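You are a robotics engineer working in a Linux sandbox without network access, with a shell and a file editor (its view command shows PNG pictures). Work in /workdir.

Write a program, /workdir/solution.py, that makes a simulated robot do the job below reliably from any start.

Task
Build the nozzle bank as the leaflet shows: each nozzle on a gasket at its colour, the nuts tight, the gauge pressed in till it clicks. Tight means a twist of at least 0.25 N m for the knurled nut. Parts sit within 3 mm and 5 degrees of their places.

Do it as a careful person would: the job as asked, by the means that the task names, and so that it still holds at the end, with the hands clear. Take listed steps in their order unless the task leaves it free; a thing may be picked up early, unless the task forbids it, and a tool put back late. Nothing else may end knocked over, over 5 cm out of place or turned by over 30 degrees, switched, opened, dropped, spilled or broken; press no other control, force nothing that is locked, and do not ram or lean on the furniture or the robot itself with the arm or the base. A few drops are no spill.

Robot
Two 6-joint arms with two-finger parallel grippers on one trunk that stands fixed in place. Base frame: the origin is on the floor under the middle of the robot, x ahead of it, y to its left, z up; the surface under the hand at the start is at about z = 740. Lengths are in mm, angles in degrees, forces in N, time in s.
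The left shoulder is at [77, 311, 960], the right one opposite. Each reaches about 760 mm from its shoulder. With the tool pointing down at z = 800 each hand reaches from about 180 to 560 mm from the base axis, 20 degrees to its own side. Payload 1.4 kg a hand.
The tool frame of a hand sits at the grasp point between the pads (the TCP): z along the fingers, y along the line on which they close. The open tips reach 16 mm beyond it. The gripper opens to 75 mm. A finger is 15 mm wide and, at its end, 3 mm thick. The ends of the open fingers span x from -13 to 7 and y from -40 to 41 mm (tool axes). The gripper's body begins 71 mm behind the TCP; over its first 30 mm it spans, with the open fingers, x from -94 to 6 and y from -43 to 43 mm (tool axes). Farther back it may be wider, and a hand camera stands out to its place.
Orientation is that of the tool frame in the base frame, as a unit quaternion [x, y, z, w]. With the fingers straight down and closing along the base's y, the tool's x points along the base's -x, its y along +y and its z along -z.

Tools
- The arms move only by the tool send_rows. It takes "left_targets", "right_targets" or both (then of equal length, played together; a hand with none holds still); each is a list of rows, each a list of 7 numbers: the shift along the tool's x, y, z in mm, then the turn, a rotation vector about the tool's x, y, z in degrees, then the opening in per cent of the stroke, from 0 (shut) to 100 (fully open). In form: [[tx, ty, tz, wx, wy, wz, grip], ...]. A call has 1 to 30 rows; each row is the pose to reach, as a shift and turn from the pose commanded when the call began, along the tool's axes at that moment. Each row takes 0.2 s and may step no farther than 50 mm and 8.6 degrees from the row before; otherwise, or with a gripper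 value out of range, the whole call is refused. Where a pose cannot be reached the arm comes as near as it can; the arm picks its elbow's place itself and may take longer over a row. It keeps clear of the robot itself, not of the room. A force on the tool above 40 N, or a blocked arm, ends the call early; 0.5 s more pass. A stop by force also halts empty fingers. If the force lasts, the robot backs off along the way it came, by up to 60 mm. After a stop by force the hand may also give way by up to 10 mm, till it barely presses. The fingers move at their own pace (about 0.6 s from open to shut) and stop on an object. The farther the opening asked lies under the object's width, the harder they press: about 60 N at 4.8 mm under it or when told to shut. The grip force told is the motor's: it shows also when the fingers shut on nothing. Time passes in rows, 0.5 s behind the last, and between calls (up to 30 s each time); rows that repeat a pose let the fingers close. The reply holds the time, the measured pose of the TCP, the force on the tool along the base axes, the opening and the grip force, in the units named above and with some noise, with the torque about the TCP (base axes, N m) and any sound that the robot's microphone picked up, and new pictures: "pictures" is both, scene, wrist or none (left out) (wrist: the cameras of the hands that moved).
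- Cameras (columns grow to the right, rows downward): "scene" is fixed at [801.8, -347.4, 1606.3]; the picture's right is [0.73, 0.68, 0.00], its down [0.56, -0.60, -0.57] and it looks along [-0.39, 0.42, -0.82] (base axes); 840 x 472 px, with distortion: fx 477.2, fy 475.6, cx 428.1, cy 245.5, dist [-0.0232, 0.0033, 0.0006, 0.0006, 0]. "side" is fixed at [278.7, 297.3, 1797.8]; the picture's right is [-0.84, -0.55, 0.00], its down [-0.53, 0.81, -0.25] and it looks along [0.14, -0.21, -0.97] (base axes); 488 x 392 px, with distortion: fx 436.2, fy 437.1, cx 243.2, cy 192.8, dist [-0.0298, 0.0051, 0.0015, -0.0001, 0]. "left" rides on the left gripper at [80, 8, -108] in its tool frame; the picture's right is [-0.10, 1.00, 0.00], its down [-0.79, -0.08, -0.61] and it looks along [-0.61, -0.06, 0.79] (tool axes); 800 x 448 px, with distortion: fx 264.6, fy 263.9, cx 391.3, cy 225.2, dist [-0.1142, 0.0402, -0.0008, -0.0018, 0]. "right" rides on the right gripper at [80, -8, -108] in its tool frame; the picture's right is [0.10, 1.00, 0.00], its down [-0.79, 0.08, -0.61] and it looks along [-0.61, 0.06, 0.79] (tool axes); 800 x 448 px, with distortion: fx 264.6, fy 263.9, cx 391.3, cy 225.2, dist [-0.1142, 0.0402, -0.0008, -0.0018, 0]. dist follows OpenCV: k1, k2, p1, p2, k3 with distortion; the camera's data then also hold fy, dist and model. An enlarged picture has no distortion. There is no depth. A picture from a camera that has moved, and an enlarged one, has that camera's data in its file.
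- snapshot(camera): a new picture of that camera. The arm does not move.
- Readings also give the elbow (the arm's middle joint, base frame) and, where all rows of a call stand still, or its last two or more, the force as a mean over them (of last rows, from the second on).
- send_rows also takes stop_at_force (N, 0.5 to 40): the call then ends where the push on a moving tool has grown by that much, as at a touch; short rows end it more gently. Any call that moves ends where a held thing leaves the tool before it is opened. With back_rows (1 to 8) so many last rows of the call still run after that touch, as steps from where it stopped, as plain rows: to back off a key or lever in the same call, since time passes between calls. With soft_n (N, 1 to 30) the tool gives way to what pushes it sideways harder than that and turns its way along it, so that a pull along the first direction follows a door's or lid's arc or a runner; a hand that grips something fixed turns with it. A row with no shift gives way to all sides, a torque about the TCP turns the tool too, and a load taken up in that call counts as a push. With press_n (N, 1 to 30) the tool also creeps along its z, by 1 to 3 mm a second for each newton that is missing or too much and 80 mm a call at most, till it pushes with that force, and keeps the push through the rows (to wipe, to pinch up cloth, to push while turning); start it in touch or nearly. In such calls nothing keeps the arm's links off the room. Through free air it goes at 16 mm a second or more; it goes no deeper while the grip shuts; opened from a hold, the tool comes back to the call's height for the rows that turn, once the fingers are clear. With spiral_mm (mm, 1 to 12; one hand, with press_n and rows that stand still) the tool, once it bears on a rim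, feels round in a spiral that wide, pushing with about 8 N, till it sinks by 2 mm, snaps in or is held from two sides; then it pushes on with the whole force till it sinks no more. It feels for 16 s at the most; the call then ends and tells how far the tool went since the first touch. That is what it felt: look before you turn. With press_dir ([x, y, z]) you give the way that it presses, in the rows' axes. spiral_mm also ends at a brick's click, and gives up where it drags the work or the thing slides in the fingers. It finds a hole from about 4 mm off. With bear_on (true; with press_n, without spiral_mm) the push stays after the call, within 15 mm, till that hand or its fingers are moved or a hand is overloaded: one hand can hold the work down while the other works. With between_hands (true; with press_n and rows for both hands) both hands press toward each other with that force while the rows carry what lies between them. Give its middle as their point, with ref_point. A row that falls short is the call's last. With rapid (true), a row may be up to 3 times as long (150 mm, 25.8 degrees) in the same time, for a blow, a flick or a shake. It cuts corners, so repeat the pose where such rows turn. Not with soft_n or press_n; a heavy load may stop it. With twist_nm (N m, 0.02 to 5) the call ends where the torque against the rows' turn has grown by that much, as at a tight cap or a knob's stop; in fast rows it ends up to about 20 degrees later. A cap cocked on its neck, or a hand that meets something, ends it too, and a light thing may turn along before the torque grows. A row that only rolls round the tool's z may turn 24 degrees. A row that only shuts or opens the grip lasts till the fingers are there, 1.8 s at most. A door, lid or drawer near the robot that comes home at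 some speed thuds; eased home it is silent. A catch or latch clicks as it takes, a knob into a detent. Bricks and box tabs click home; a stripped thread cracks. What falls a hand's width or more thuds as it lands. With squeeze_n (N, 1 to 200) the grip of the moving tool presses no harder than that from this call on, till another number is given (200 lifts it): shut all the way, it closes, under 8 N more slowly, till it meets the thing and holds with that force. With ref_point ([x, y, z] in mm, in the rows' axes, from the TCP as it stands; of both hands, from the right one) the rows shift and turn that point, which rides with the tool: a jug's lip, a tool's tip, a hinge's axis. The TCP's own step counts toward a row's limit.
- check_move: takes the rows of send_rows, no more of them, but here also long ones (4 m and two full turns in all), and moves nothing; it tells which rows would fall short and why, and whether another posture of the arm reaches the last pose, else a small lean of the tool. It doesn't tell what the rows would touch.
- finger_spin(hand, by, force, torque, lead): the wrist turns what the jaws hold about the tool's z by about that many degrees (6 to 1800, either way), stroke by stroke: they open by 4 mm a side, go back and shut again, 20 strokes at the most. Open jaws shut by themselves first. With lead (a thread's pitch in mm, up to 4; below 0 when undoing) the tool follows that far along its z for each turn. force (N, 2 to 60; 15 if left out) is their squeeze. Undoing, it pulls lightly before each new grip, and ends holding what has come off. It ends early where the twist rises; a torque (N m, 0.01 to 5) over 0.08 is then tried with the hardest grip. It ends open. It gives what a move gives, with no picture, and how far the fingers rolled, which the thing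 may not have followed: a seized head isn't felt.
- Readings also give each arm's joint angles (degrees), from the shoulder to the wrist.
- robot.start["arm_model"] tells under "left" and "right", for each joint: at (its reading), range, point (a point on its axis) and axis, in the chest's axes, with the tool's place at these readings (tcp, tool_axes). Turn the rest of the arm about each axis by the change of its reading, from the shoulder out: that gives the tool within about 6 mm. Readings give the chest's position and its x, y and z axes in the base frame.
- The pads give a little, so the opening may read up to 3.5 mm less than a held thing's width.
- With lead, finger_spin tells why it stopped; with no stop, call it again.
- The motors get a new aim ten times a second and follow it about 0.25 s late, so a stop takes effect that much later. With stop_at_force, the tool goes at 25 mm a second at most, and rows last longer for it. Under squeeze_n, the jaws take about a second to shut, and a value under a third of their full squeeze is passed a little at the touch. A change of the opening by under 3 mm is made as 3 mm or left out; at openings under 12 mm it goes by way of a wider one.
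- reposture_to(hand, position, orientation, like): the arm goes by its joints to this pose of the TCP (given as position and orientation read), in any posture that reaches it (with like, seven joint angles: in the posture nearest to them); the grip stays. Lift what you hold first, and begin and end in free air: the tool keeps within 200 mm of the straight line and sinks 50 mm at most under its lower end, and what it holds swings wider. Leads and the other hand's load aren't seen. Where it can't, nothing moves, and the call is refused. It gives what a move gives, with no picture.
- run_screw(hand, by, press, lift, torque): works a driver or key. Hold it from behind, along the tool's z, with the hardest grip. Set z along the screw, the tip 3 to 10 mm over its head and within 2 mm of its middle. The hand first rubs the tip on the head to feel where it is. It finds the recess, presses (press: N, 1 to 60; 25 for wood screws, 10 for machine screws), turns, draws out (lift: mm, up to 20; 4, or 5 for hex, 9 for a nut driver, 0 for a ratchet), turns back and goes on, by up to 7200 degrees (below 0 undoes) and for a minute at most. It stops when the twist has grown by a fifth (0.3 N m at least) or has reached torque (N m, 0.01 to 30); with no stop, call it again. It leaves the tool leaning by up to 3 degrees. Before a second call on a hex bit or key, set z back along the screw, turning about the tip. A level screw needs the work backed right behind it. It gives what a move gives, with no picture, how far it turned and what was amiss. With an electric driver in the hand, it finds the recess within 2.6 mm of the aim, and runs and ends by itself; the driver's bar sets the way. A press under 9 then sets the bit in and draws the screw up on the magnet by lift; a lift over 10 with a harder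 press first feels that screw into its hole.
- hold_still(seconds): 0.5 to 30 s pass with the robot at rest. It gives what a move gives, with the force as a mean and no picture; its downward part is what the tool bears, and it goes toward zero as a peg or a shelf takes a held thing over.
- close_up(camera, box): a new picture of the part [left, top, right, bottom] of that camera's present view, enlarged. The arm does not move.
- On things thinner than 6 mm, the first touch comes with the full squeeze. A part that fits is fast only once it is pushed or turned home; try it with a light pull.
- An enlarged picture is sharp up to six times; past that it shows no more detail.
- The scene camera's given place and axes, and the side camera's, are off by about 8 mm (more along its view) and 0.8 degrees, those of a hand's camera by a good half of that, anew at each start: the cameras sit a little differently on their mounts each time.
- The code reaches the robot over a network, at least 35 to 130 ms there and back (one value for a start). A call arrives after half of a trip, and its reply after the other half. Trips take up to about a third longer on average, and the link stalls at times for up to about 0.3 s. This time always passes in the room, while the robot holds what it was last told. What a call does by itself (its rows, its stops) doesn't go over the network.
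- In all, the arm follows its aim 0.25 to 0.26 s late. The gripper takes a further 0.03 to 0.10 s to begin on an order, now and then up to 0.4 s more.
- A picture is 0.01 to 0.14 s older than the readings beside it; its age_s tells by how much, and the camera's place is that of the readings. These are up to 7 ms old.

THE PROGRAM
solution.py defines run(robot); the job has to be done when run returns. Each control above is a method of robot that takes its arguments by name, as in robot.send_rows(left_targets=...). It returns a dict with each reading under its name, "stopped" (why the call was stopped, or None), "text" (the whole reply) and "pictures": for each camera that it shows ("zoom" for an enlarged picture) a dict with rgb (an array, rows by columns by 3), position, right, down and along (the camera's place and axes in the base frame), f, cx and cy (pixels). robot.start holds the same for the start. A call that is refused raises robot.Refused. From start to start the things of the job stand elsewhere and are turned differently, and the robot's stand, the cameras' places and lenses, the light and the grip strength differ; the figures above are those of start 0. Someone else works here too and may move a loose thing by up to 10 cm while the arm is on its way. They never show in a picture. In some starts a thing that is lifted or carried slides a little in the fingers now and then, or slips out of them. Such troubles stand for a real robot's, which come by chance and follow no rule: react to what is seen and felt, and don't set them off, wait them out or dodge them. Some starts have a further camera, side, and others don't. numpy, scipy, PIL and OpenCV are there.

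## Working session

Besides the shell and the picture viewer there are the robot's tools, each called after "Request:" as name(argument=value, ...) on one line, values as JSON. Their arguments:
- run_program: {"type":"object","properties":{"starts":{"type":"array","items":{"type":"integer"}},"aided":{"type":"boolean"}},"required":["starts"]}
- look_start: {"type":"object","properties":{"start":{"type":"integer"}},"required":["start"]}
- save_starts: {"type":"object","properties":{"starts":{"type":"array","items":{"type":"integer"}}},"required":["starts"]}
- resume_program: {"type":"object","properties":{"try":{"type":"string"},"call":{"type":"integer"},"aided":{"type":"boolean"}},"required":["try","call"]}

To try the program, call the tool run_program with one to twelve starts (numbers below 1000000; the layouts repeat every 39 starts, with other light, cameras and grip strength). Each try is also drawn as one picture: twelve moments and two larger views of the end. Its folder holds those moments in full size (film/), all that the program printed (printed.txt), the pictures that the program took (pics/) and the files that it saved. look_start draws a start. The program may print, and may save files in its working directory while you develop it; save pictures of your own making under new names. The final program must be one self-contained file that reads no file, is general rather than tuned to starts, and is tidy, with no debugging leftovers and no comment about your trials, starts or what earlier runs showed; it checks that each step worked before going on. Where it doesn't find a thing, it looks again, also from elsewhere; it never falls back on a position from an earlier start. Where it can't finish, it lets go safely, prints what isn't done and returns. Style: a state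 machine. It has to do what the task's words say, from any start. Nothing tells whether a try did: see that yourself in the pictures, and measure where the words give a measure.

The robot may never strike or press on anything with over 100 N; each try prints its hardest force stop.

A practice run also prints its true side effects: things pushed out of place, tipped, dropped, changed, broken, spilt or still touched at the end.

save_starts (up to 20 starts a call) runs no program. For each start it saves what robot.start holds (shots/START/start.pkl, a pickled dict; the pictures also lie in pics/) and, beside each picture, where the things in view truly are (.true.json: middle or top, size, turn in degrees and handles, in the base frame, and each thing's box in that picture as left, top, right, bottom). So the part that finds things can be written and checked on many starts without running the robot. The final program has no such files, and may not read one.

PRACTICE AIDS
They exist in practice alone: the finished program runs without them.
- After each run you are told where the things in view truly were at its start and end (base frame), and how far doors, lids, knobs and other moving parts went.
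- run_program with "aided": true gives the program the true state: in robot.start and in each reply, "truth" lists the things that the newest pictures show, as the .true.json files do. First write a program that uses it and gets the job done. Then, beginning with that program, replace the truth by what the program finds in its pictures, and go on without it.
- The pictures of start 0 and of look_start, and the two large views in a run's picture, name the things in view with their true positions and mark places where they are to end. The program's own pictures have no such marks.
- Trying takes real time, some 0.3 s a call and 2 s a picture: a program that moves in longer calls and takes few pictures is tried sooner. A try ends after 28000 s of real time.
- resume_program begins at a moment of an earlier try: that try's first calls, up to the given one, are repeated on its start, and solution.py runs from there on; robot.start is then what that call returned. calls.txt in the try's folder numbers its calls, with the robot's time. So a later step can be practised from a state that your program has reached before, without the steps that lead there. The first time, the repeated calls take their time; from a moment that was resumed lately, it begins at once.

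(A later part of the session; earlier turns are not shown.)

```bash
cd /workdir && cat src/d_arm.py src/e_world.py
```

```text
# ---------------------------------------------------------------------------- arms

JOINTS = [0, 1, 3, 4, 5, 6]
STIFFNESS = np.radians([80, 80, 80, 10, 10, 10])         # N m per degree
FRICTION = np.array([0.35, 0.75, 0.65, 0.55, 0.45, 0.4])  # degrees that a joint trails its aim
BACKLASH = np.array([0.15, 0, 0, 0, 0.08, 0.05])          # half the play behind the motor
# Deviations to expect: base, camera, joint zeros, sag per N m, backlash.
ERROR_SPREAD = np.r_[15, 15, 8, 1, 1, 1.5, 6, 6, 6, 1, 1, 2, [2] * 6, 0, 0.1, 0.15, 0.6, 0.8, 0, 0.4 * BACKLASH]


Shot = namedtuple("Shot", "picture q play opening")


class Chain:
    """The joints of an arm as its motors see them. Takes one posture or a stack."""

    def __init__(self, model, chest):
        self.zero = np.array(model["at"])[JOINTS]
        self.low, self.high = np.array(model["range"])[JOINTS].T
        self.points = np.array(model["point"])[JOINTS] + chest
        self.axes = unit(np.array(model["axis"])[JOINTS])
        self.tool = Pose(np.array(model["tcp"]) + chest, turn(turn_vector(np.array(model["tool_axes"]).T)))

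    def forward(self, q):
        """The tool's pose, and the place and axis of each joint."""
        turns = turn(self.axes * (q - self.zero)[..., None])
        shifts = self.points - apply(turns, self.points)
        rotation, shift, points, axes = np.eye(3), np.zeros(3), [], []
        for k in range(6):
            shift, rotation = shift + apply(rotation, shifts[..., k, :]), rotation @ turns[..., k, :, :]
            points.append(shift + rotation @ self.points[k])
            axes.append(rotation @ self.axes[k])
        return Pose(shift, rotation) @ self.tool, np.stack(points, -2), np.stack(axes, -2)

    def pose(self, q):
        return self.forward(q)[0]

    def jacobian(self, q):
        """The tool's pose, and its step for one degree of each joint."""
        pose, points, axes = self.forward(q)
        shifts = np.radians(np.cross(axes, pose.p[..., None, :] - points))
        return pose, transposed(np.concatenate([shifts, axes], -1))

    def solve(self, goal, q, margin=3.0):
        """The posture for a tool pose, searched from q, and whether it gets there."""
        weights = np.array([1, 1, 1, 3, 3, 3])
        for _ in range(25):
            pose, jacobian = self.jacobian(q)
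            error, jacobian = goal.minus(pose) * weights, jacobian * weights[:, None]
            if norm(error).max() < 0.02:
                break
            normal = transposed(jacobian) @ jacobian + 0.02 * np.eye(6)
            step = np.linalg.solve(normal, transposed(jacobian) @ error[..., None])[..., 0]
            step /= np.maximum(1, abs(step).max(-1, keepdims=True) / 20)
            q = np.clip(q + step, self.low + margin, self.high - margin)
        return q, norm(error) < 0.3

    def torques(self, q, load):
        """What the joints bear of the arm's own weight and of a load on the tool, in N m."""
        pose, points, axes = self.forward(q)
        joint = np.moveaxis(points, -2, 0)
        weights = [(13, (joint[1] + joint[2]) / 2, 2), (10, (joint[2] + joint[3]) / 2, 3), (4.5, joint[4], 4),
                   (3.5, joint[5], 5), (7, pose.p + pose.R @ [-44, 0, -100], 6), (load, pose.p, 6)]
        return sum((np.cross(place[..., None, :] - points, -Z * weight) * axes).sum(-1) * (np.arange(6) < bearers)
                   for weight, place, bearers in weights) / 1000


class Arm:
    """One arm: where its hand truly is, and how to get it somewhere in spite of soft joints."""

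    def __init__(self, robot, name):
        self.robot, self.name, self.side = robot, name, 1 if name == "left" else -1
        self.chain = Chain(robot.start["arm_model"][name], np.array(robot.start["chest position"]))
        self.base = self.chain.points[0]
        along, right = unit([-0.6092, -0.0603 * self.side, 0.7908]), unit([-0.0985 * self.side, 0.9951, 0])
        lens_axes = turn(turn_vector(np.array([right, np.cross(along, right), along]).T))
        self.design_mount = self.mount = Pose([80, 8 * self.side, -108], lens_axes)
        self.errors, self.sightings = np.zeros(len(ERROR_SPREAD)), []
        self.friction, self.trim, self.play = FRICTION.copy(), np.zeros(6), np.zeros(6)
        self.grip, self.load, self.held, self.heard = 100.0, 0.0, None, ""
        self.q = self.posture_in(robot.start)
        self.take(robot.start)
        self.aim = self.q.copy()

    # Readings.

    def posture_in(self, reply):
        """The joint angles, sharpened by the tool pose, which is read more finely."""
        q = np.array(reply[f"{self.name}_joint angles"])[JOINTS]
        read = Pose(reply[f"{self.name}_position"], Rotation.from_quat(reply[f"{self.name}_orientation"]).as_matrix())
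        pose, jacobian = self.chain.jacobian(q)
        return q + np.linalg.lstsq(np.vstack([jacobian, np.eye(6)]), np.r_[read.minus(pose), np.zeros(6)], None)[0]

    def take(self, reply, passed=()):
        """Takes a reply in; passed are the postures on the way, which the backlash remembers."""
        for q in [*passed, self.posture_in(reply)]:
            self.play = np.clip(self.play - (q - self.q) / np.maximum(self.backlash, 0.01), -1, 1)
            self.q = q
        self.reply, self.opening = reply, reply[f"{self.name}_grip_width"]
        self.heard += reply.get("heard") or ""

    # The calibrated model. Link angles are those behind the backlash.

    @property
    def backlash(self):
        return BACKLASH + self.errors[24:]

    @property
    def links(self):
        return self.q + self.play * self.backlash

    def bends(self, links, errors):
        return errors[12:18] + errors[18:24] * self.chain.torques(links, self.load)

    def ends(self, errors):
        """The true base against the believed one, and the true camera in the believed tool."""
        return Pose().moved(errors[:6], self.base), self.design_mount.moved(errors[6:12])

    def camera_at(self, links, errors):
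        base, camera = self.ends(errors)
        return base @ self.chain.pose(links + self.bends(links, errors)) @ camera

    def tool_at(self, links):
        return self.camera_at(links, self.errors) @ self.mount.inverse()

    @property
    def tool(self):
        return self.tool_at(self.links)

    def solve(self, tools, near=None):
        """Link angles for true tool poses, and which of them are in reach."""
        base, camera = self.ends(self.errors)
        goal = base.inverse() @ tools @ self.mount @ camera.inverse()
        if near is None:
            outward = azimuth(goal.p + goal.R @ [-44, 0, -180] - self.base)
            roll = np.clip(wrap(azimuth(goal.R[..., 1]) - 90 - outward), -100, 100)
            near = np.stack(np.broadcast_arrays(-outward, 35, 90, 40, 90, roll), -1)
        bent, reached = self.chain.solve(goal, near, margin=0)
        links = bent - self.bends(bent, self.errors)
        links = bent - self.bends(links, self.errors)
        inside = (links > self.chain.low + [2, 2, 8, 2, 2, 2]) & (links < self.chain.high - [2, 2, 25, 2, 2, 2])
        return links, reached & inside.all(-1)

    def strain(self, links):
        """A cost that grows as a posture nears the joints' limits or the end of the reach."""
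        spare = np.minimum(links - self.chain.low, self.chain.high - [0, 0, 23, 0, 0, 0] - links)
        return ((1 - spare / [15, 15, 25, 15, 15, 25]).clip(0) ** 2).sum(-1)

    def clears_itself(self, links, opening):
        """Whether the robot, going by its own readings, finds the hand clear of its beam."""
        hand = hand_shape(round(opening))
        return BEAM.distance(self.chain.pose(links)(np.vstack([hand.body, hand.fingers]))).min(-1) > 5

    def calibrate(self, shot, camera, information):
        """Adds the camera pose measured in a shot and fits the arm's errors to all so far."""
        self.sightings.append((shot.q, shot.play, camera.p, camera.R, information))
        q, play, places, axes, information = map(np.array, zip(*self.sightings))
        covariance = np.linalg.inv(information + 1e-3 * np.eye(6)) + np.diag([0.25] * 3 + [0.006] * 3)
        whitening = transposed(np.linalg.cholesky(np.linalg.inv(covariance)))

        def misfit(shares):
            errors = shares * ERROR_SPREAD
            cameras = self.camera_at(q + play * (BACKLASH + errors[24:]), errors)
            return np.r_[apply(whitening, Pose(places, axes).minus(cameras)).ravel(), shares]

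        start = self.errors / np.maximum(ERROR_SPREAD, 1e-9)
        self.errors = least_squares(misfit, start, loss="soft_l1", f_scale=2, max_nfev=15).x * ERROR_SPREAD

    # Pictures.

    def shoot(self):
        """A new picture, with the readings that go with it."""
        self.send(self.aim[None], pictures="wrist")
        self.shot = Shot(self.reply["pictures"][self.name], self.q, self.play, self.opening)
        return self.shot

    def view_of(self, shot):
        tool = self.tool_at(shot.q + shot.play * self.backlash)
        return View.of(shot.picture, tool @ self.mount, [(hand_shape(round(shot.opening)), tool)])

    def look(self):
        return self.view_of(self.shoot())

    def zoom(self, points):
        """An enlarged picture of the part of the last view that holds these points."""
        view = self.view_of(self.shot)
        pixels, size = view.project(points), view.image.size
        half = size * np.clip(((pixels.max(0) - pixels.min(0)) / size).max() / 2, 0.09, 0.49)
        middle = np.clip((pixels.max(0) + pixels.min(0)) / 2, half + 1, size - half - 1)
        box = [int(edge) for edge in (*(middle - half), *(middle + half))]
        return self.view_of(self.shot._replace(picture=self.robot.close_up(camera=self.name, box=box)["pictures"]["zoom"]))

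    def find_mount(self, shots):
        """Where the camera sits on the gripper, from the outlines of the fingers."""
        sights = [Sight(View.of(s.picture, self.design_mount), hand_shape(round(s.opening, 1))) for s in shots]
        spread, pivot = np.array([5, 5, 5, 0.5, 0.5, 0.5]), self.design_mount.p
        starts = [Matcher([sight], pivot).search([Pose()], spread, 600, 1)[0][0] for sight in sights[:4]]
        fit = best_of(Matcher(sights, pivot).refine(start, Pose(), spread, (5, 4, 3, 2, 2, 2)) for start in starts)
        self.mount = fit.pose.inverse() @ self.design_mount
        return fit.score

    # Moves.

    def aims_for(self, path, push):
        """What to tell the motors so that the links take this path and push with that force."""
        way = np.clip(np.diff(np.vstack([self.links, path]), axis=0) / 0.06, -1, 1)
        lead = way * (self.friction + self.backlash) - (1 - abs(way)) * self.play * self.backlash
        jacobian = self.chain.jacobian(path)[1]
        torques = np.degrees(apply(transposed(jacobian[:, :3]), push + self.load * Z)) / 1000
        return path + lead + self.trim + torques / STIFFNESS, way[-1]

    def follow(self, path, push=np.zeros(3), hold=1, learn=False, **options):
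        """Takes the links along a path, one row of it at a time."""
        path = np.array(path)
        aims, way = self.aims_for(path, push)
        self.send(np.vstack([aims, *[aims[-1:]] * hold]), path[:-1], **options)
        if learn:
            miss = np.clip(path[-1] - self.links, -1.5, 1.5) * (abs(way) == 1)
            self.trim += 0.35 * miss
            self.friction = np.clip(self.friction + 0.12 * miss * way, 0.4 * FRICTION, 2 * FRICTION)

    def send(self, aims, passed=(), **options):
        rows = [self.aim]
        for aim in np.clip(aims, self.chain.low + 0.3, self.chain.high - 0.3):
            step = self.chain.pose(aim).minus(self.chain.pose(rows[-1]))
            count = int(max(norm(step[:3]) / 42, norm(step[3:]) / 7.2)) + 1
            rows += list(np.linspace(rows[-1], aim, count + 1)[1:])
        for first in range(1, len(rows), 30):
            batch, last = np.array(rows[first:first + 30]), first + 30 >= len(rows)
            steps = (self.chain.pose(self.aim).inverse() @ self.chain.pose(batch)).minus(Pose())
            targets = np.c_[steps, np.full(len(batch), self.grip)].tolist()
            reply = self.robot.send_rows(**{f"{self.name}_targets": targets}, **(options if last else {}))
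            self.take(reply, passed if last else ())
            self.aim = batch[-1]
            if reply["stopped"] or "out of reach" in reply["text"]:
                self.aim = self.q.copy()
                raise Setback(f"the {self.name} arm was stopped: {reply['stopped'] or 'out of reach'}")

    def straight(self, goal, pace, start=None):
        """Link angles along the straight way to a tool pose, pace mm apart."""
        start = self.links if start is None else start
        here = self.tool_at(start)
        step = goal.minus(here)
        count = int(max(norm(step[:3]) / pace, norm(step[3:]) / 4)) + 1
        shares = np.arange(1, count + 1)[:, None] / count
        path, reached = self.solve(here.moved(shares * step), np.tile(start, (count, 1)))
        if not reached.all():
            raise Setback(f"the {self.name} arm does not reach that far")
        return path

    def slide(self, goal, pace=8, **options):
        self.follow(self.straight(goal, pace), **options)

    def settle(self, goal, back, tolerance, point):
        """Brings a point of the tool over its goal, by the same short approach again and again.

        Small steps only make the joints stick and jump, but an approach repeats well.
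        """
        for attempt in range(9):
            behind = self.straight(goal.shifted(back), 15)
            swerve = behind[-1] - [0.7, 0, 0, 0, 1.2, 1.2]
            self.follow([*behind[:-1], swerve, swerve, *self.straight(goal, 7, behind[-1])])
            miss = goal(point) - self.tool(point)
            if norm(miss * [1, 1, 0.4]) < tolerance + 0.1 * attempt:
                return
            step = np.r_[miss, 0.4 * goal.minus(self.tool)[3:]]
            jacobian = self.chain.jacobian(self.q)[1]
            gain = max(0.8 - 0.2 * attempt, 0.35)
            self.trim += gain * np.linalg.solve(jacobian.T @ jacobian + 0.02 * np.eye(6), jacobian.T @ step)

    def set_opening(self, opening, **options):
        self.grip = float(np.clip(opening / 0.75, 0, 100))
        self.send(np.tile(self.aim, (3, 1)), **options)

    def back_off(self, distance):
        """Raises the hand, then tells the motors anew where to be."""
        up = self.chain.pose(self.q).R.T @ unit(Z - self.tool.axis)
        rows = [[*(up * step), 0, 0, 0, self.grip] for step in np.linspace(0, distance, 9)[1:]]
        self.take(self.robot.send_rows(**{f"{self.name}_targets": rows + rows[-1:]}))
        aim = self.aims_for(self.links[None], np.zeros(3))[0][0]
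        pose = self.chain.pose(aim)
        self.aim = self.q.copy()
        self.take(self.robot.reposture_to(hand=self.name, position=pose.p.tolist(), like=np.insert(aim, 2, 0).tolist(),
                                          orientation=Rotation.from_matrix(pose.R).as_quat().tolist()))
        self.aim = aim


# ---------------------------------------------------------------------------- world

TALLEST_PART = 42
LIGHT_PULL = 22   # a rise that the soft arm turns into some 6 N where a part does not follow


class Grip:
    """How a round thing is taken: across its width, at a point of its own and a point of the pads."""

    def __init__(self, width, point, pad, squeeze, above, give=0, leans=range(-180, 180, 6)):
        self.width, self.squeeze, self.opening = width, squeeze, width + 13
        self.point, self.pad = np.array(point, float), np.array([pad[0], 0, pad[1]])
        self.above = above   # how far back the fingertips are clear of its top
        self.give = give     # how much sooner they may meet what it lies on
        self.leans = leans   # tilts of the tool against its axis at which the pads meet nothing else of it

    def in_hand(self, lean, spin=0.0):
        """The thing in the tool frame, with the tool so tilted and turned against it."""
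        return Pose(self.pad, transposed(tool_axes(spin, lean))) @ Pose(-self.point)


BOSS_GRIPS = {port: Grip(32.5, (x, PORT_Y, 43.5), (1, 10.5), 200, 15, 0, range(0, 47, 4)) for port, x in PORT_X.items()}
GRIPS = {GASKET: Grip(29, 2 * Z, (1.5, 13.8), 22, 7, 3.5), NUT: Grip(40.6, 15.5 * Z, (0.5, 9.5), 25, 16),
         GAUGE: Grip(41, 29.5 * Z, (0.5, 9.5), 200, 18), BLOCK: BOSS_GRIPS["blue"],
         **{shape: Grip(20, 30 * Z, (0.5, 9.5), 20, 21, 0, range(-120, 91, 6)) for shape in NOZZLES.values()}}


class Thing:
    def __init__(self, name, shape, pose=None):
        self.name, self.shape, self.pose, self.grip = name, shape, pose, GRIPS.get(shape)
        self.in_hand = None   # its pose in the tool frame while it is held
        self.port = None      # where on the block it has been seen to sit
        self.fast = False     # screwed tight or clicked in

    @property
    def middle(self):
        return self.pose(self.shape.middle)


class World:
    """What is known of the bench, and how much room it leaves a hand."""

    def __init__(self, board):
        self.board = Thing("board", BOARD, board)
        self.fixtures = [Thing("beam", BEAM, Pose()),
                         Thing("leaflet", LEAFLET, board @ Pose([175, 0, -8], about(Y, 18)))]
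        self.block = Thing("block", BLOCK)
        self.gaskets = [Thing("gasket", GASKET) for _ in PORT_X]
        self.nozzles = [Thing(f"{colour} nozzle", shape) for colour, shape in NOZZLES.items()]
        self.nuts = [Thing("nut", NUT) for _ in PORT_X]
        self.gauge = Thing("gauge", GAUGE)
        self.parts = [*self.gaskets, *self.nozzles, *self.nuts, self.gauge]
        self.doubts = []   # spots where a part was thought to be, but was not to be had

    def things(self, without=()):
        everything = [self.board, self.block, *self.parts]
        return [t for t in everything if t.pose is not None and not t.in_hand and t not in without]

    def loose(self):
        return [part for part in self.things([self.board, self.block]) if not part.port]

    def place_block(self, pose):
        """Notes a new pose of the block, and of all that sits on it."""
        for part in self.parts:
            if part.port:
                part.pose = pose @ self.block.pose.inverse() @ part.pose
        self.block.pose = pose

    def covers(self, without=()):
        return [(t.shape, t.pose) for t in self.things([self.board, *without]) + self.fixtures[:1]]

    def ground(self, points, rim=0.0):
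        """The height of the table or board under these points."""
        local = self.board.pose.inverse()(points)
        return np.where((abs(local[..., :2]) < BoardShape.HALF[:2] + rim).all(-1), BOARD_Z, TABLE_Z)

    def grounded(self, shape, pose):
        """The pose, raised or lowered till the shape just touches the ground."""
        hull = pose(shape.hull)
        return pose.shifted((self.ground(hull) - hull[:, 2]).max() * Z)

    def rest(self, shape, spot, tilt=0, towards=0):
        """A part at rest with its middle over a spot and its top tilted in a direction."""
        axes = about(Z, towards) @ about(Y, tilt)
        return self.grounded(shape, Pose(spot - axes @ shape.middle, axes))

    def on_edge(self, shape, spot):
        return self.ground(spot, shape.reach + 4) != self.ground(spot, -shape.reach - 4)

    def perches(self, shape, spot):
        """Other ways for a part to stand about a spot: on a post, in the holder, or half on the board."""
        places = {GASKET: BoardShape.POSTS, GAUGE: [BoardShape.HOLDER]}.get(shape, [])
        poses = [self.board.pose @ Pose(place) for place in places]
        poses = [pose for pose in poses if norm((pose.p - spot)[:2]) < 20]
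        if self.on_edge(shape, spot):
            local = self.board.pose.inverse()(spot)
            side = np.argmax((abs(local) - BoardShape.HALF)[:2])
            outward = azimuth(self.board.pose.R[:, side] * local[side])
            poses += [self.rest(shape, spot, 18, outward), self.rest(shape, spot, 18, outward + 180)]
            poses += [Pose(np.r_[spot[:2], z]) for z in (TABLE_Z, BOARD_Z)]
        return poses

    def at_rest(self, shape, pose):
        """The plain way of resting that a fitted pose stands for, if any."""
        middle = pose(shape.middle)
        tilt = min(shape.rests, key=lambda rest: abs(rest - pose.tilt))
        ways = [self.rest(shape, middle, tilt, azimuth(pose.axis)), *self.perches(shape, middle)]
        ways = [way.shifted((middle - way(shape.middle)) * [1, 1, 0]) for way in ways]
        gaps = [norm(way(shape.middle) - middle) / 3.5 + angle(way.axis, pose.axis) / 9 for way in ways]
        way = ways[np.argmin(gaps)]
        return way if min(gaps) < 1.3 and abs(way.tilt - tilt) < 1 else None

    def room(self, points, things):
        """For each set of points, its least distance to the things, up to 30 mm."""
        room = np.full(points.shape[:-1], 30.0)
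        for thing in things:
            near = norm(points - thing.middle) < thing.shape.reach + 30
            if near.any():
                room[near] = np.minimum(room[near], thing.shape.distance(thing.pose.inverse()(points[near])))
        return room.min(-1)

    def way_down(self, thing, pose):
        """How far a thing can sink from a pose till it meets the ground or something on it."""
        hull = pose(thing.shape.hull)
        depths = np.arange(0, max((hull[:, 2] - self.ground(hull)).min(), 0) + 1, 1.0)
        blocked = self.room(hull - depths[:, None, None] * Z, self.things([thing])) < 0
        return depths[np.argmax(blocked)] if blocked.any() else depths[-1]

    def way_out(self, part):
        """How far a part must rise to be clear of what it is stuck on."""
        tops = [other.pose(other.shape.hull)[:, 2].max() for other in self.things([part, self.board, self.block])
                if norm((other.middle - part.middle)[:2]) < 12]
        return max([LIGHT_PULL] + [top + 12 - part.pose.p[2] for top in tops])

    def clearance(self, tools, opening, taken=None, load=(), give=0.0):
        """The spare room of a hand at these poses, beyond what it needs to be safe.

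        The fingers and the points of their load may come close to the ground and to the thing
        that is being taken. They may be stopped by something under them, as far as they give.
        """
        hand = hand_shape(round(opening))
        body, tips = tools(hand.body), tools(np.vstack([hand.fingers, *load])) + give * Z
        return np.min([self.room(body, self.things() + self.fixtures) - 7, body[..., 2].min(-1) - TABLE_Z - 7,
                       self.room(tips, self.things([self.board, taken]) + self.fixtures) - 2.5], 0)

    def lifted(self, arm, links, height):
        """A posture above this one, drawn in or leaned as far as the reach demands."""
        tool = arm.tool_at(links)
        outward = unit((tool.p - arm.base) * [1, 1, 0])
        options = grid([0, 30, 60, 100, 150], [0, 8, 16, 28, 40])
        options = options[np.argsort(options @ [1, 3.1])]
        steps = np.c_[max(0, height - tool.p[2]) * Z - options[:, :1] * outward, options[:, 1:] * np.cross(outward, Z)]
        steps = np.vstack([steps + np.r_[away * X, 0, 0, 0] for away in (0, 40, 80, 130)])
        tools = tool.moved(steps)
        postures, reached = arm.solve(tools, np.tile(links, (len(steps), 1)))
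        reached &= self.room(tools(hand_shape(75).body), self.fixtures) > 15
        return postures[reached][0] if reached.any() else links

    def travel(self, arm, goal):
        """Takes the arm to a posture by the lowest way that clears everything."""
        for height in (0, 835, 865, 905, 955):
            stops = [arm.links, *(self.lifted(arm, q, height) for q in (arm.links, goal) if height), goal]
            path = []
            for a, b in zip(stops, stops[1:]):
                step = arm.tool_at(b).minus(arm.tool_at(a))
                count = int(max(norm(step[:3]) / 30, norm(step[3:]) / 5, abs(b - a).max() / 7)) + 1
                path += list(np.linspace(a, b, count + 1)[1:])
            if self.way_is_roomy(arm, np.array([arm.links, *path])):
                return arm.follow(path, learn=True)
        raise Setback(f"there is no free way for the {arm.name} arm")

    def way_is_roomy(self, arm, path):
        """Whether a quick move keeps well clear, or near its ends as clear as it is there."""
        tools = arm.tool_at(np.vstack([*np.linspace(path[:-1], path[1:], 3, endpoint=False, axis=1), path[-1]]))
        load = [arm.held.in_hand(arm.held.shape.hull)] if arm.held else []
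        lowest = tools(np.vstack([hand_shape(round(arm.opening)).fingers, *load]))[..., 2].min(1)
        room = np.minimum(self.clearance(tools, arm.opening, None, load), lowest - BOARD_Z - TALLEST_PART)
        from_ends = [min(room[end], 0) - 1 + 0.5 * norm((tools.p - tools.p[end])[:, :2]) for end in (0, -1)]
        return (room >= np.minimum(18, np.minimum(*from_ends))).all()
```

```bash
cd /workdir && cat src/f_search.py src/g_plan.py
```

```text
# ---------------------------------------------------------------------------- finding things

FOUND = 0.42     # the score from which a fit counts
SPOT_Z = 754.0   # the height at which the bench is mapped


class Search:
    """Finds the block and the loose parts in a set of views."""

    CELL = 3.0

    def __init__(self, world, views):
        self.world, self.views = world, views
        x, y, _ = world.board.pose.p
        self.xs, self.ys = x + np.arange(-400, 180, self.CELL), y + np.arange(-570, 570, self.CELL)

    def fused(self, z, measure):
        """A map of the bench at a height: some measure of the pictures, averaged over the views."""
        points = grid(self.xs, self.ys, [z]).reshape(len(self.xs), len(self.ys), 3)
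        total, weights = 0, 0.05
        for view in self.views:
            image, shown = view.plan(self.xs, self.ys, z)
            sight = view.camera.p - points
            weight = shown * (400 * view.focal[0] * sight[..., 2] / norm(sight) ** 3) ** 2
            total, weights = total + weight * measure(image, shown), weights + weight
        return total / weights

    def sights(self, shape, pose, without=(), count=3):
        """The sights that show a place best."""
        middle, covers = pose(shape.middle), self.world.covers(without)
        hull = pose(shape.hull[::1 + len(shape.hull) // 40])
        merits = [view.shows(hull, covers).mean() ** 2 * view.scale(middle)
                  * np.clip(angle(view.camera.p - middle, Z), 15, 35) for view in self.views]
        chosen = [self.views[k] for k in np.argsort(merits)[::-1][:count] if merits[k] > 0.15 * max(merits) > 0]
        return [Sight(view if shape is BLOCK else view.crop(middle, 52), shape, covers) for view in chosen]

    def beam(self):
        """The robot's own beam, whose front the hands come close to."""
        sights = [Sight(view, BEAM) for view in self.views if view.camera.p[0] > 190]
        sights = [sight for sight in sights if sight.outline(Pose())[2] > 0.2]
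        fit = Matcher(sights).find([Pose()], [12, 0, 1, 0, 0, 0.7]) if sights else Fit(None)
        if fit.score > 0.35:
            self.world.fixtures[0].pose = fit.pose

    def block(self):
        """The block, by the row of its four coloured labels."""
        maps = self.fused(BOARD_Z + 32, lambda image, _: np.array([image.colour(name) for name in PORT_X]))
        maps = [np.log(cv2.GaussianBlur(m, (0, 0), 2.5) + 0.002) for m in maps]
        guesses = []
        for yaw in range(0, 360, 4):
            offsets = np.array([[x, -24, 0] for x in PORT_X.values()]) @ about(Z, yaw).T / self.CELL
            votes = sum(np.roll(m, -offset[:2].round().astype(int), (0, 1)) for m, offset in zip(maps, offsets))
            i, j = np.unravel_index(votes.argmax(), votes.shape)
            guesses.append((votes[i, j], level(self.xs[i], self.ys[j], 0, yaw)))
        guess = self.world.grounded(BLOCK, max(guesses, key=lambda g: g[0])[1])
        sights = self.sights(BLOCK, guess, [self.world.block], 4)
        if not sights:
            return Fit(guess)
        flat, leaning = (Matcher(sights).find([guess], [6, 6, 1.5 + lean, lean, lean / 3, 2.5], 1200) for lean in (0.2, 3))
        return leaning if leaning.score > flat.score + 0.1 else flat

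    def standing_out(self, image, shown):
        """Where a flattened picture shows neither bare table nor bare board."""
        lab = cv2.cvtColor(image.rgb, cv2.COLOR_RGB2Lab)
        points = grid(self.xs, self.ys, [0]).reshape(*shown.shape, 3)
        on_board = self.world.ground(points) > TABLE_Z
        grounds = [np.median(lab[shown & area], 0) for area in (on_board, ~on_board) if (shown & area).sum() > 200]
        gaps = [norm((lab.astype(np.float32) - g) * [0.14, 1, 1]) for g in [cv2.medianBlur(lab, 23), *grounds]]
        return ramp(np.min(gaps, 0), 3, 9)

    def spots(self):
        """Places where something stands or lies, the clearest first."""
        strength = cv2.GaussianBlur(self.fused(SPOT_Z, self.standing_out), (0, 0), 2.2)
        peaks = np.argwhere((strength > 0.22) & (strength == cv2.dilate(strength, np.ones((9, 9)))))
        peaks = peaks[np.argsort(-strength[tuple(peaks.T)])]
        spots = np.c_[self.xs[peaks[:, 0]], self.ys[peaks[:, 1]], np.full(len(peaks), SPOT_Z)]
        if self.world.block.pose is not None:
            spots = spots[self.world.room(spots[:, None], [self.world.block]) > 6]
        return spots[:40]

    def spots_on_block(self):
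        spots = grid(np.arange(-160, 161, 16), [-24, -8, 8, 24], [BOSS_TOP - 2])
        return self.world.block.pose(spots[BLOCK.distance(spots) > 8])

    def part(self, shape, spot, fallen):
        """The best fit of a part about a spot: standing, or with fallen in any other rest."""
        world, tilts = self.world, shape.rests[1:] if fallen else shape.rests[:1]
        guesses = [world.rest(shape, spot, tilt, towards) for tilt in tilts
                   for towards in range(0, 360 if tilt % 180 else 1, 30)]
        on_block = spot[2] > SPOT_Z
        guesses = [guess.shifted(BLOCK_TOP * Z * on_block) for guess in guesses]
        sights = self.sights(shape, guesses[0]) if guesses else []
        if not sights or not self.has_colours(sights):
            return Fit(None)
        guesses += [] if fallen or on_block else world.perches(shape, spot)
        lean = 9 if on_block or world.on_edge(shape, spot) else 1.5
        fit = Matcher(sights).find(guesses, [6, 6, 0.3 * lean + 0.7, lean, lean, 12 if fallen else 0], 300)
        middle = fit.pose(shape.middle)
        fit.score -= 0.1 * (shape is GASKET) + 0.06 * sum(norm(middle - doubt) < 15 for doubt in world.doubts)
        fit.score -= 0.02 * max(min(abs(fit.pose.tilt - rest) for rest in shape.rests) - 24, 0)
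        fit.score -= 0.1 * max(-2 - world.room(fit.pose(shape.hull), [world.block]), 0)
        return fit

    @staticmethod
    def has_colours(sights):
        """Whether the close views hold enough of the shape's chief colour to be worth a fit."""
        colour = next(iter(sights[0].shape.patches))
        return max(sight.view.image.colour(colour).mean() for sight in sights) > 0.006

    def parts(self, missing):
        """Gives the missing parts the poses that fit best, each spot to one part."""
        for spots, fallen in product((self.spots(), self.spots_on_block()), (False, True)):
            shapes = {part.shape: None for part in missing if part.pose is None}
            free = [spot for spot in spots if not self.taken(spot)]
            fits = [(self.part(shape, spot, fallen), shape) for spot in free for shape in shapes]
            for fit, shape in sorted(fits, key=lambda pair: -pair[0].score):
                takers = [part for part in missing if part.pose is None and part.shape is shape]
                if fit.score > FOUND and fit.shown > 0.6 and takers and not self.taken(fit.pose(shape.middle)):
                    takers[0].pose = self.world.at_rest(shape, fit.pose) or fit.pose

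    def taken(self, spot):
        return any(norm((part.middle - spot)[:2]) < 19 for part in self.world.parts if part.pose is not None)


# ---------------------------------------------------------------------------- planning

LOOK_BACK = 45   # how far back along the fingers a hand stands to look at its work
SPIN_LEAN = 10   # the tilt that keeps the fingers' wide ends off the next nozzle while a nut is turned
BLOCK_WEIGHT = 15.0


class Seat:
    """A part's place on the block, by three heights of its underside.

    At entry it meets its guide, under caught it can only go on, and at height it is home.
    """

    HEIGHTS = {GASKET: (SPIGOT_TOP, 56.5, BOSS_TOP), NUT: (96, 53, 47.5), GAUGE: (SOCKET_TOP, 46, 38)}

    def __init__(self, port, shape):
        self.port, self.x = port, PORT_X.get(port, SOCKET_X)
        self.entry, self.caught, self.height = self.HEIGHTS.get(shape, (SPIGOT_TOP, 57, 53.7))

    def pose(self, block, height=None):
        return block.pose @ Pose([self.x, PORT_Y, self.height if height is None else height])


class Holds:
    """The ways for an arm to have its fingers round a thing at a pose, each with a cost."""

    def __init__(self, world, arm, thing, pose, rise=22, leans=None):
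        self.world, self.arm, self.thing, grip = world, arm, thing, thing.grip
        if thing.shape is not BLOCK:
            pose = Pose(pose.p, about(Z, azimuth(pose.axis)) @ about(Y, pose.tilt))
        leans, spins = grid(leans or grip.leans, range(0, 360, 10)).T
        tools = pose @ grip.in_hand(leans, spins).inverse()
        wrist = tools.p + tools.R @ [-44, 0, -180] - arm.base
        roll = wrap(azimuth(tools.R[..., 1]) - 90 - azimuth(wrist))
        keep = (tools.tilt > 117) & (abs(tools.R[:, 2, 1]) < 0.42) & (abs(roll) < 125) & (norm(wrist) < 620)
        self.leans, self.spins, self.tools = leans[keep], spins[keep], tools[keep]
        self.costs, self.links = np.zeros(keep.sum()), np.zeros((keep.sum(), 6))
        self.demand(lambda tools: tools.shifted(rise * Z))
        self.demand(lambda tools: tools.shifted(-LOOK_BACK * tools.axis))
        self.demand(lambda tools: tools)
        if len(self):
            lowest = self.tools(hand_shape(round(grip.width)).fingers)
            sunk = (world.ground(lowest) - lowest[..., 2]).max(1)
            self.costs += (180 - self.tools.tilt) / 25 + 3 * abs(self.tools.R[:, 2, 1]) + sunk.clip(0)
            self.keep(sunk < 4.5)

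    def __len__(self):
        return len(self.costs)

    def keep(self, chosen):
        for name in ("leans", "spins", "tools", "costs", "links"):
            setattr(self, name, getattr(self, name)[chosen])

    def demand(self, moved):
        """Keeps the holds for which the arm reaches the moved tool poses with room to spare."""
        grip = self.thing.grip
        if len(self):
            room = self.world.clearance(moved(self.tools), grip.opening, self.thing, give=grip.give)
            self.costs += np.clip(1 - room / 10, 0, 1) ** 2
            self.keep(room > 0)
        if len(self):
            self.links, reached = self.arm.solve(moved(self.tools), self.links if self.links.any() else None)
            self.costs += self.arm.strain(self.links)
            self.keep(reached & self.arm.clears_itself(self.links, grip.opening))


# One move of a thing: the arm, and the tool at both ends. A part may end on a seat; the block is held at a port.
Transfer = namedtuple("Transfer", "arm take put cost seat port", defaults=(None, "blue"))


class Planner:
    def __init__(self, world, arms):
        self.world, self.arms = world, arms
        self.shoulder_limit = 20.0   # N m that a shoulder is asked to bear

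    def holds(self, part, pose, rise=22):
        """For each arm, its holds on the part if that stood at the pose."""
        home, part.pose = part.pose, pose
        found = [Holds(self.world, arm, part, pose, rise) for arm in self.arms]
        part.pose = home
        return found

    def holds_at(self, part, seat):
        """The holds at a seat. Those that look across the block, not along it, cost less."""
        block = self.world.block
        found = self.holds(part, seat.pose(block), seat.entry - seat.height + 20)
        for holds in found:
            holds.costs += abs(holds.tools.R[..., 0] @ block.pose.R[:, 0])
        return found

    @staticmethod
    def pair(takes, puts, slack, seat=None):
        """The cheapest transfer whose leans at both ends differ by no more than the slack."""
        found = []
        for a, b in zip(takes, puts):
            gaps = abs(wrap(a.leans[:, None] - b.leans))
            costs = np.where(gaps <= slack, a.costs[:, None] + b.costs + gaps / 4, np.inf)
            if np.isfinite(costs).any():
                k, n = np.unravel_index(costs.argmin(), costs.shape)
                found.append(Transfer(a.arm, a.tools[k], b.tools[n], costs[k, n], seat))
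        return min(found, key=lambda transfer: transfer.cost, default=None)

    def free_spots(self, part, avoid=()):
        """Open, level places in easy reach and well apart, the best first."""
        spots = grid(np.arange(290, 521, 15), np.arange(-480, 481, 15), [755])
        others = [t for t in self.world.things([part, self.world.board]) + list(avoid)]
        stands = self.world.board.pose([*BoardShape.POSTS, BoardShape.HOLDER])
        gaps = [t.shape.distance(t.pose.inverse()(spots)) - 15 * (t.shape is BLOCK) for t in others]
        gaps = np.min(gaps + [norm(spots - stand) - 13 for stand in stands], 0)
        reach = np.min([norm((spots - arm.base)[:, :2]) for arm in self.arms], 0)
        level_ground = self.world.ground(spots, 38) == self.world.ground(spots, -30)
        costs = 3 * (90 - gaps).clip(0) + 2 * (abs(reach - 350) - 50).clip(0) + 0.4 * norm(spots - part.middle)
        chosen = []
        for k in np.argsort(costs):
            if gaps[k] > 45 and level_ground[k] and all(norm(spots[k] - spot) > 75 for spot in chosen):
                chosen.append(spots[k])
        return chosen[:12]

    def next_transfer(self, part, seat, avoid=()):
        """Brings the part to its seat, or to a better stand first; with no seat, out of the way."""
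        takes = self.holds(part, part.pose)
        if not any(map(len, takes)):
            return None
        goal = self.holds_at(part, seat) if seat else None
        direct = self.pair(takes, goal, 0, seat) if seat else None
        if direct and direct.cost < 9:
            return direct
        slack = 0 if part.shape is GAUGE else 13
        spots, stands = self.free_spots(part, avoid), []
        for spot in spots:
            stands.append(self.holds(part, self.world.rest(part.shape, spot)))
            first = self.pair(takes, stands[-1], slack)
            second = self.pair(stands[-1], goal, 0) if seat else first
            if first and second and (not direct or max(first.cost, second.cost) < direct.cost - 1.5):
                return first
        if direct or part.pose.tilt < 30:
            return direct
        for spot, tilt, towards in product(spots[:4], part.shape.rests[1:], range(0, 360, 45)):
            lying = self.holds(part, self.world.rest(part.shape, spot, tilt, towards))
            first = self.pair(takes, lying, 13)
            if first and (not seat or any(self.pair(lying, stand, slack) for stand in stands)):
                return first
        return None

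    def spin(self, nut):
        """The best stroke for a nut on its port: the arm, the tool at its start, and its angle."""
        strokes = []
        for arm in self.arms:
            holds = Holds(self.world, arm, nut, Pose(nut.pose.p - 3 * Z), leans=[SPIN_LEAN])
            holds.keep(abs(holds.links[:, 5]) < 108)
            holds.keep(np.argsort(-wrap(holds.tools.yaw - 180 - azimuth(nut.pose.p - arm.base))))
            for run in np.split(np.arange(len(holds)), 1 + np.flatnonzero(abs(wrap(np.diff(holds.spins))) > 11)):
                if len(run) > 4:
                    span = 10 * (len(run) - 1)
                    strokes.append((span / (3 + holds.costs[run].mean()), arm, holds.tools[run[0]], span))
        return max(strokes, key=lambda stroke: stroke[0])[1:] if strokes else None

    def lookout(self, port):
        """The arm and the tool pose that show a port best."""
        holds = self.holds_at(Thing("nut", NUT), Seat(port, NUT))
        found = self.pair(holds, holds, 0)
        return found and (found.arm, found.take.shifted(15 * Z - LOOK_BACK * found.take.axis))

    def put_away(self, arm):
        """A tool pose at which the arm can stand or lay what it holds on the bench."""
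        part = arm.held
        lean = azimuth(part.in_hand.axis[[2, 0]] * [-1, 1])
        for tilt, spot in product(part.shape.rests, self.free_spots(part)):
            for towards in range(0, 360 if tilt % 180 else 1, 90):
                holds = Holds(self.world, arm, part, self.world.rest(part.shape, spot, tilt, towards), leans=[lean])
                if len(holds):
                    return holds.tools[holds.costs.argmin()]
        return None

    # The block.

    def in_reach(self, poses, spare=0):
        """How hard these poses of the block are to work at; infinite where a nut cannot be spun."""
        ports = poses([[x, PORT_Y, 0] for x in (*PORT_X.values(), SOCKET_X)])
        reach = np.array([norm((ports - arm.base)[..., :2]) for arm in self.arms])
        near_beam = ports[..., 0] - self.world.fixtures[0].middle[0]
        fine = (reach.min(0)[..., :4].max(-1) < 465 - spare) & (near_beam.min(-1) > 85 + spare)
        costs = (reach - 500).clip(0).sum((0, -1)) / 120 + (140 - near_beam).clip(0).sum(-1) / 70
        return np.where(fine, costs, np.inf)

    def block_is_handy(self):
        pose = self.world.block.pose
        return pose.tilt < 2 and np.isfinite(self.in_reach(pose))

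    def stations(self):
        """Places for the block on the table before the board, the best first, with the parts in the way."""
        block, parts = self.world.block, self.world.loose()
        quarter = 90 * np.sign(block.pose.yaw)
        x, y, yaw = grid(np.arange(260, 400, 8), np.arange(-140, 141, 14), quarter + np.arange(-32, 33, 8)).T
        poses = Pose(np.c_[x, y, np.full(len(x), TABLE_Z)], about(Z, yaw))
        corners = self.world.board.pose.inverse()(poses(grid([-163, 184], [-32, 32], [0])))[..., 0]
        costs = self.in_reach(poses, 12) + abs(wrap(yaw - block.pose.yaw)) / 40
        costs[(corners.max(1) > -BoardShape.HALF[0] - 14) | (corners.min(1) < TABLE_FRONT + 15)] = np.inf
        gaps = BLOCK.distance(poses.inverse()([p.middle for p in parts])) - [p.shape.reach for p in parts]
        weights = np.array([9 if p.shape is GAUGE else 4 for p in parts])
        costs += (np.where(gaps < 16, 1, 0.4 * (1 - gaps / 45).clip(0)) * weights).sum(1)
        return [(poses[k], [p for p, gap in zip(parts, gaps[k]) if gap < 16])
                for k in np.argsort(costs)[:25] if np.isfinite(costs[k])]

    def carry_height(self, station):
        """How high the block's underside must be on its way to a station."""
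        start, hull = self.world.block.pose, BLOCK.hull[BLOCK.hull[:, 2] < 8]
        way = start.moved(np.linspace(0, 1, 16)[:, None] * station.minus(start))(hull).reshape(-1, 3)
        below = [p for p in self.world.loose() if norm((way - p.middle)[:, :2]).min() < p.shape.reach + 45]
        return max([BOARD_Z + 20] + [p.pose(p.shape.hull)[:, 2].max() for p in below]) + 28

    def block_holds(self, arm, pose, port="blue"):
        """Holds on the block by a boss. Those that close along the block cost less."""
        block = self.world.block
        block.grip = BOSS_GRIPS[port]
        holds = Holds(self.world, arm, block, pose, 4)
        holds.costs += (45 - holds.links[:, 2]).clip(0) / 12 + 2.5 * np.cos(np.radians(holds.spins)) ** 2
        return holds

    def block_transfer(self, station):
        """The best way to carry the block to a station, if it is near enough to be lifted."""
        block, height, found = self.world.block, self.carry_height(station), []
        move = station @ block.pose.inverse()
        for arm in self.arms:
            holds = self.block_holds(arm, block.pose)
            spare = self.shoulder_limit - arm.chain.torques(holds.links, BLOCK_WEIGHT)[:, 1]
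            holds.costs += 2 * (1 - spare).clip(0)
            holds.keep((spare > 0) & (holds.leans < 30))
            holds.demand(lambda tools: tools.shifted((height - block.pose.p[2]) * Z))
            holds.demand(lambda tools: (move @ tools).shifted((height - TABLE_Z) * Z))
            holds.demand(lambda tools: (move @ tools).shifted(-15 * X))
            if len(holds):
                k = holds.costs.argmin()
                found.append(Transfer(arm, holds.tools[k], move @ holds.tools[k], holds.costs[k]))
        return min(found, key=lambda transfer: transfer.cost, default=None)

    def slideways(self):
        """Places on the board that the block can be slid to, nearer to an arm, with the parts in the way."""
        world, start = self.world, self.world.block.pose
        askew = wrap(2 * (world.board.pose.yaw + 90 - start.yaw)) / 2
        steps = grid(np.arange(-150, 1, 10), np.arange(-180, 181, 20), [0], [0], [0], askew * np.array([0, 0.5, 1]))
        ways = start.moved(steps[:, None] * np.linspace(0.2, 1, 5)[:, None]).inverse()

        def gaps(point):
            return BLOCK.distance(apply(ways.R, point) + ways.p).min(1)

        ends = start.moved(steps)
        reach = np.min([norm((ends.p - arm.base)[:, :2]) for arm in self.arms], 0)
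        costs = (reach - 500).clip(0) / 10 + norm(steps[:, :2]) / 60 + abs(steps[:, 5]) / 20
        costs[reach > min(norm((start.p - arm.base)[:2]) for arm in self.arms) - 12] = np.inf
        for stand in world.board.pose([*BoardShape.POSTS, BoardShape.HOLDER]):
            costs[gaps(stand) < min(30, BLOCK.distance(start.inverse()(stand)))] = np.inf
        costs[world.ground(ends.p, -45) != world.ground(start.p)] = np.inf
        parts = world.loose()
        blocked = np.array([gaps(part.middle) < part.shape.reach + 8 for part in parts]).T
        costs += 3 * blocked.sum(1)
        return [(ends[k], [part for part, hit in zip(parts, blocked[k]) if hit])
                for k in np.argsort(costs)[:12] if np.isfinite(costs[k])]

    def block_slide(self, end):
        """The best way to slide the block to a place, by any of its bosses."""
        block, found = self.world.block, []
        move = end @ block.pose.inverse()
        for arm, port in product(self.arms, PORT_X):
            holds = self.block_holds(arm, block.pose, port)
            holds.demand(lambda tools: move @ tools)
            if len(holds):
                k = holds.costs.argmin()
                cost = holds.costs[k] + abs(PORT_X[port]) / 60
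                found.append(Transfer(arm, holds.tools[k], move @ holds.tools[k], cost, port=port))
        return min(found, key=lambda transfer: transfer.cost, default=None)
```

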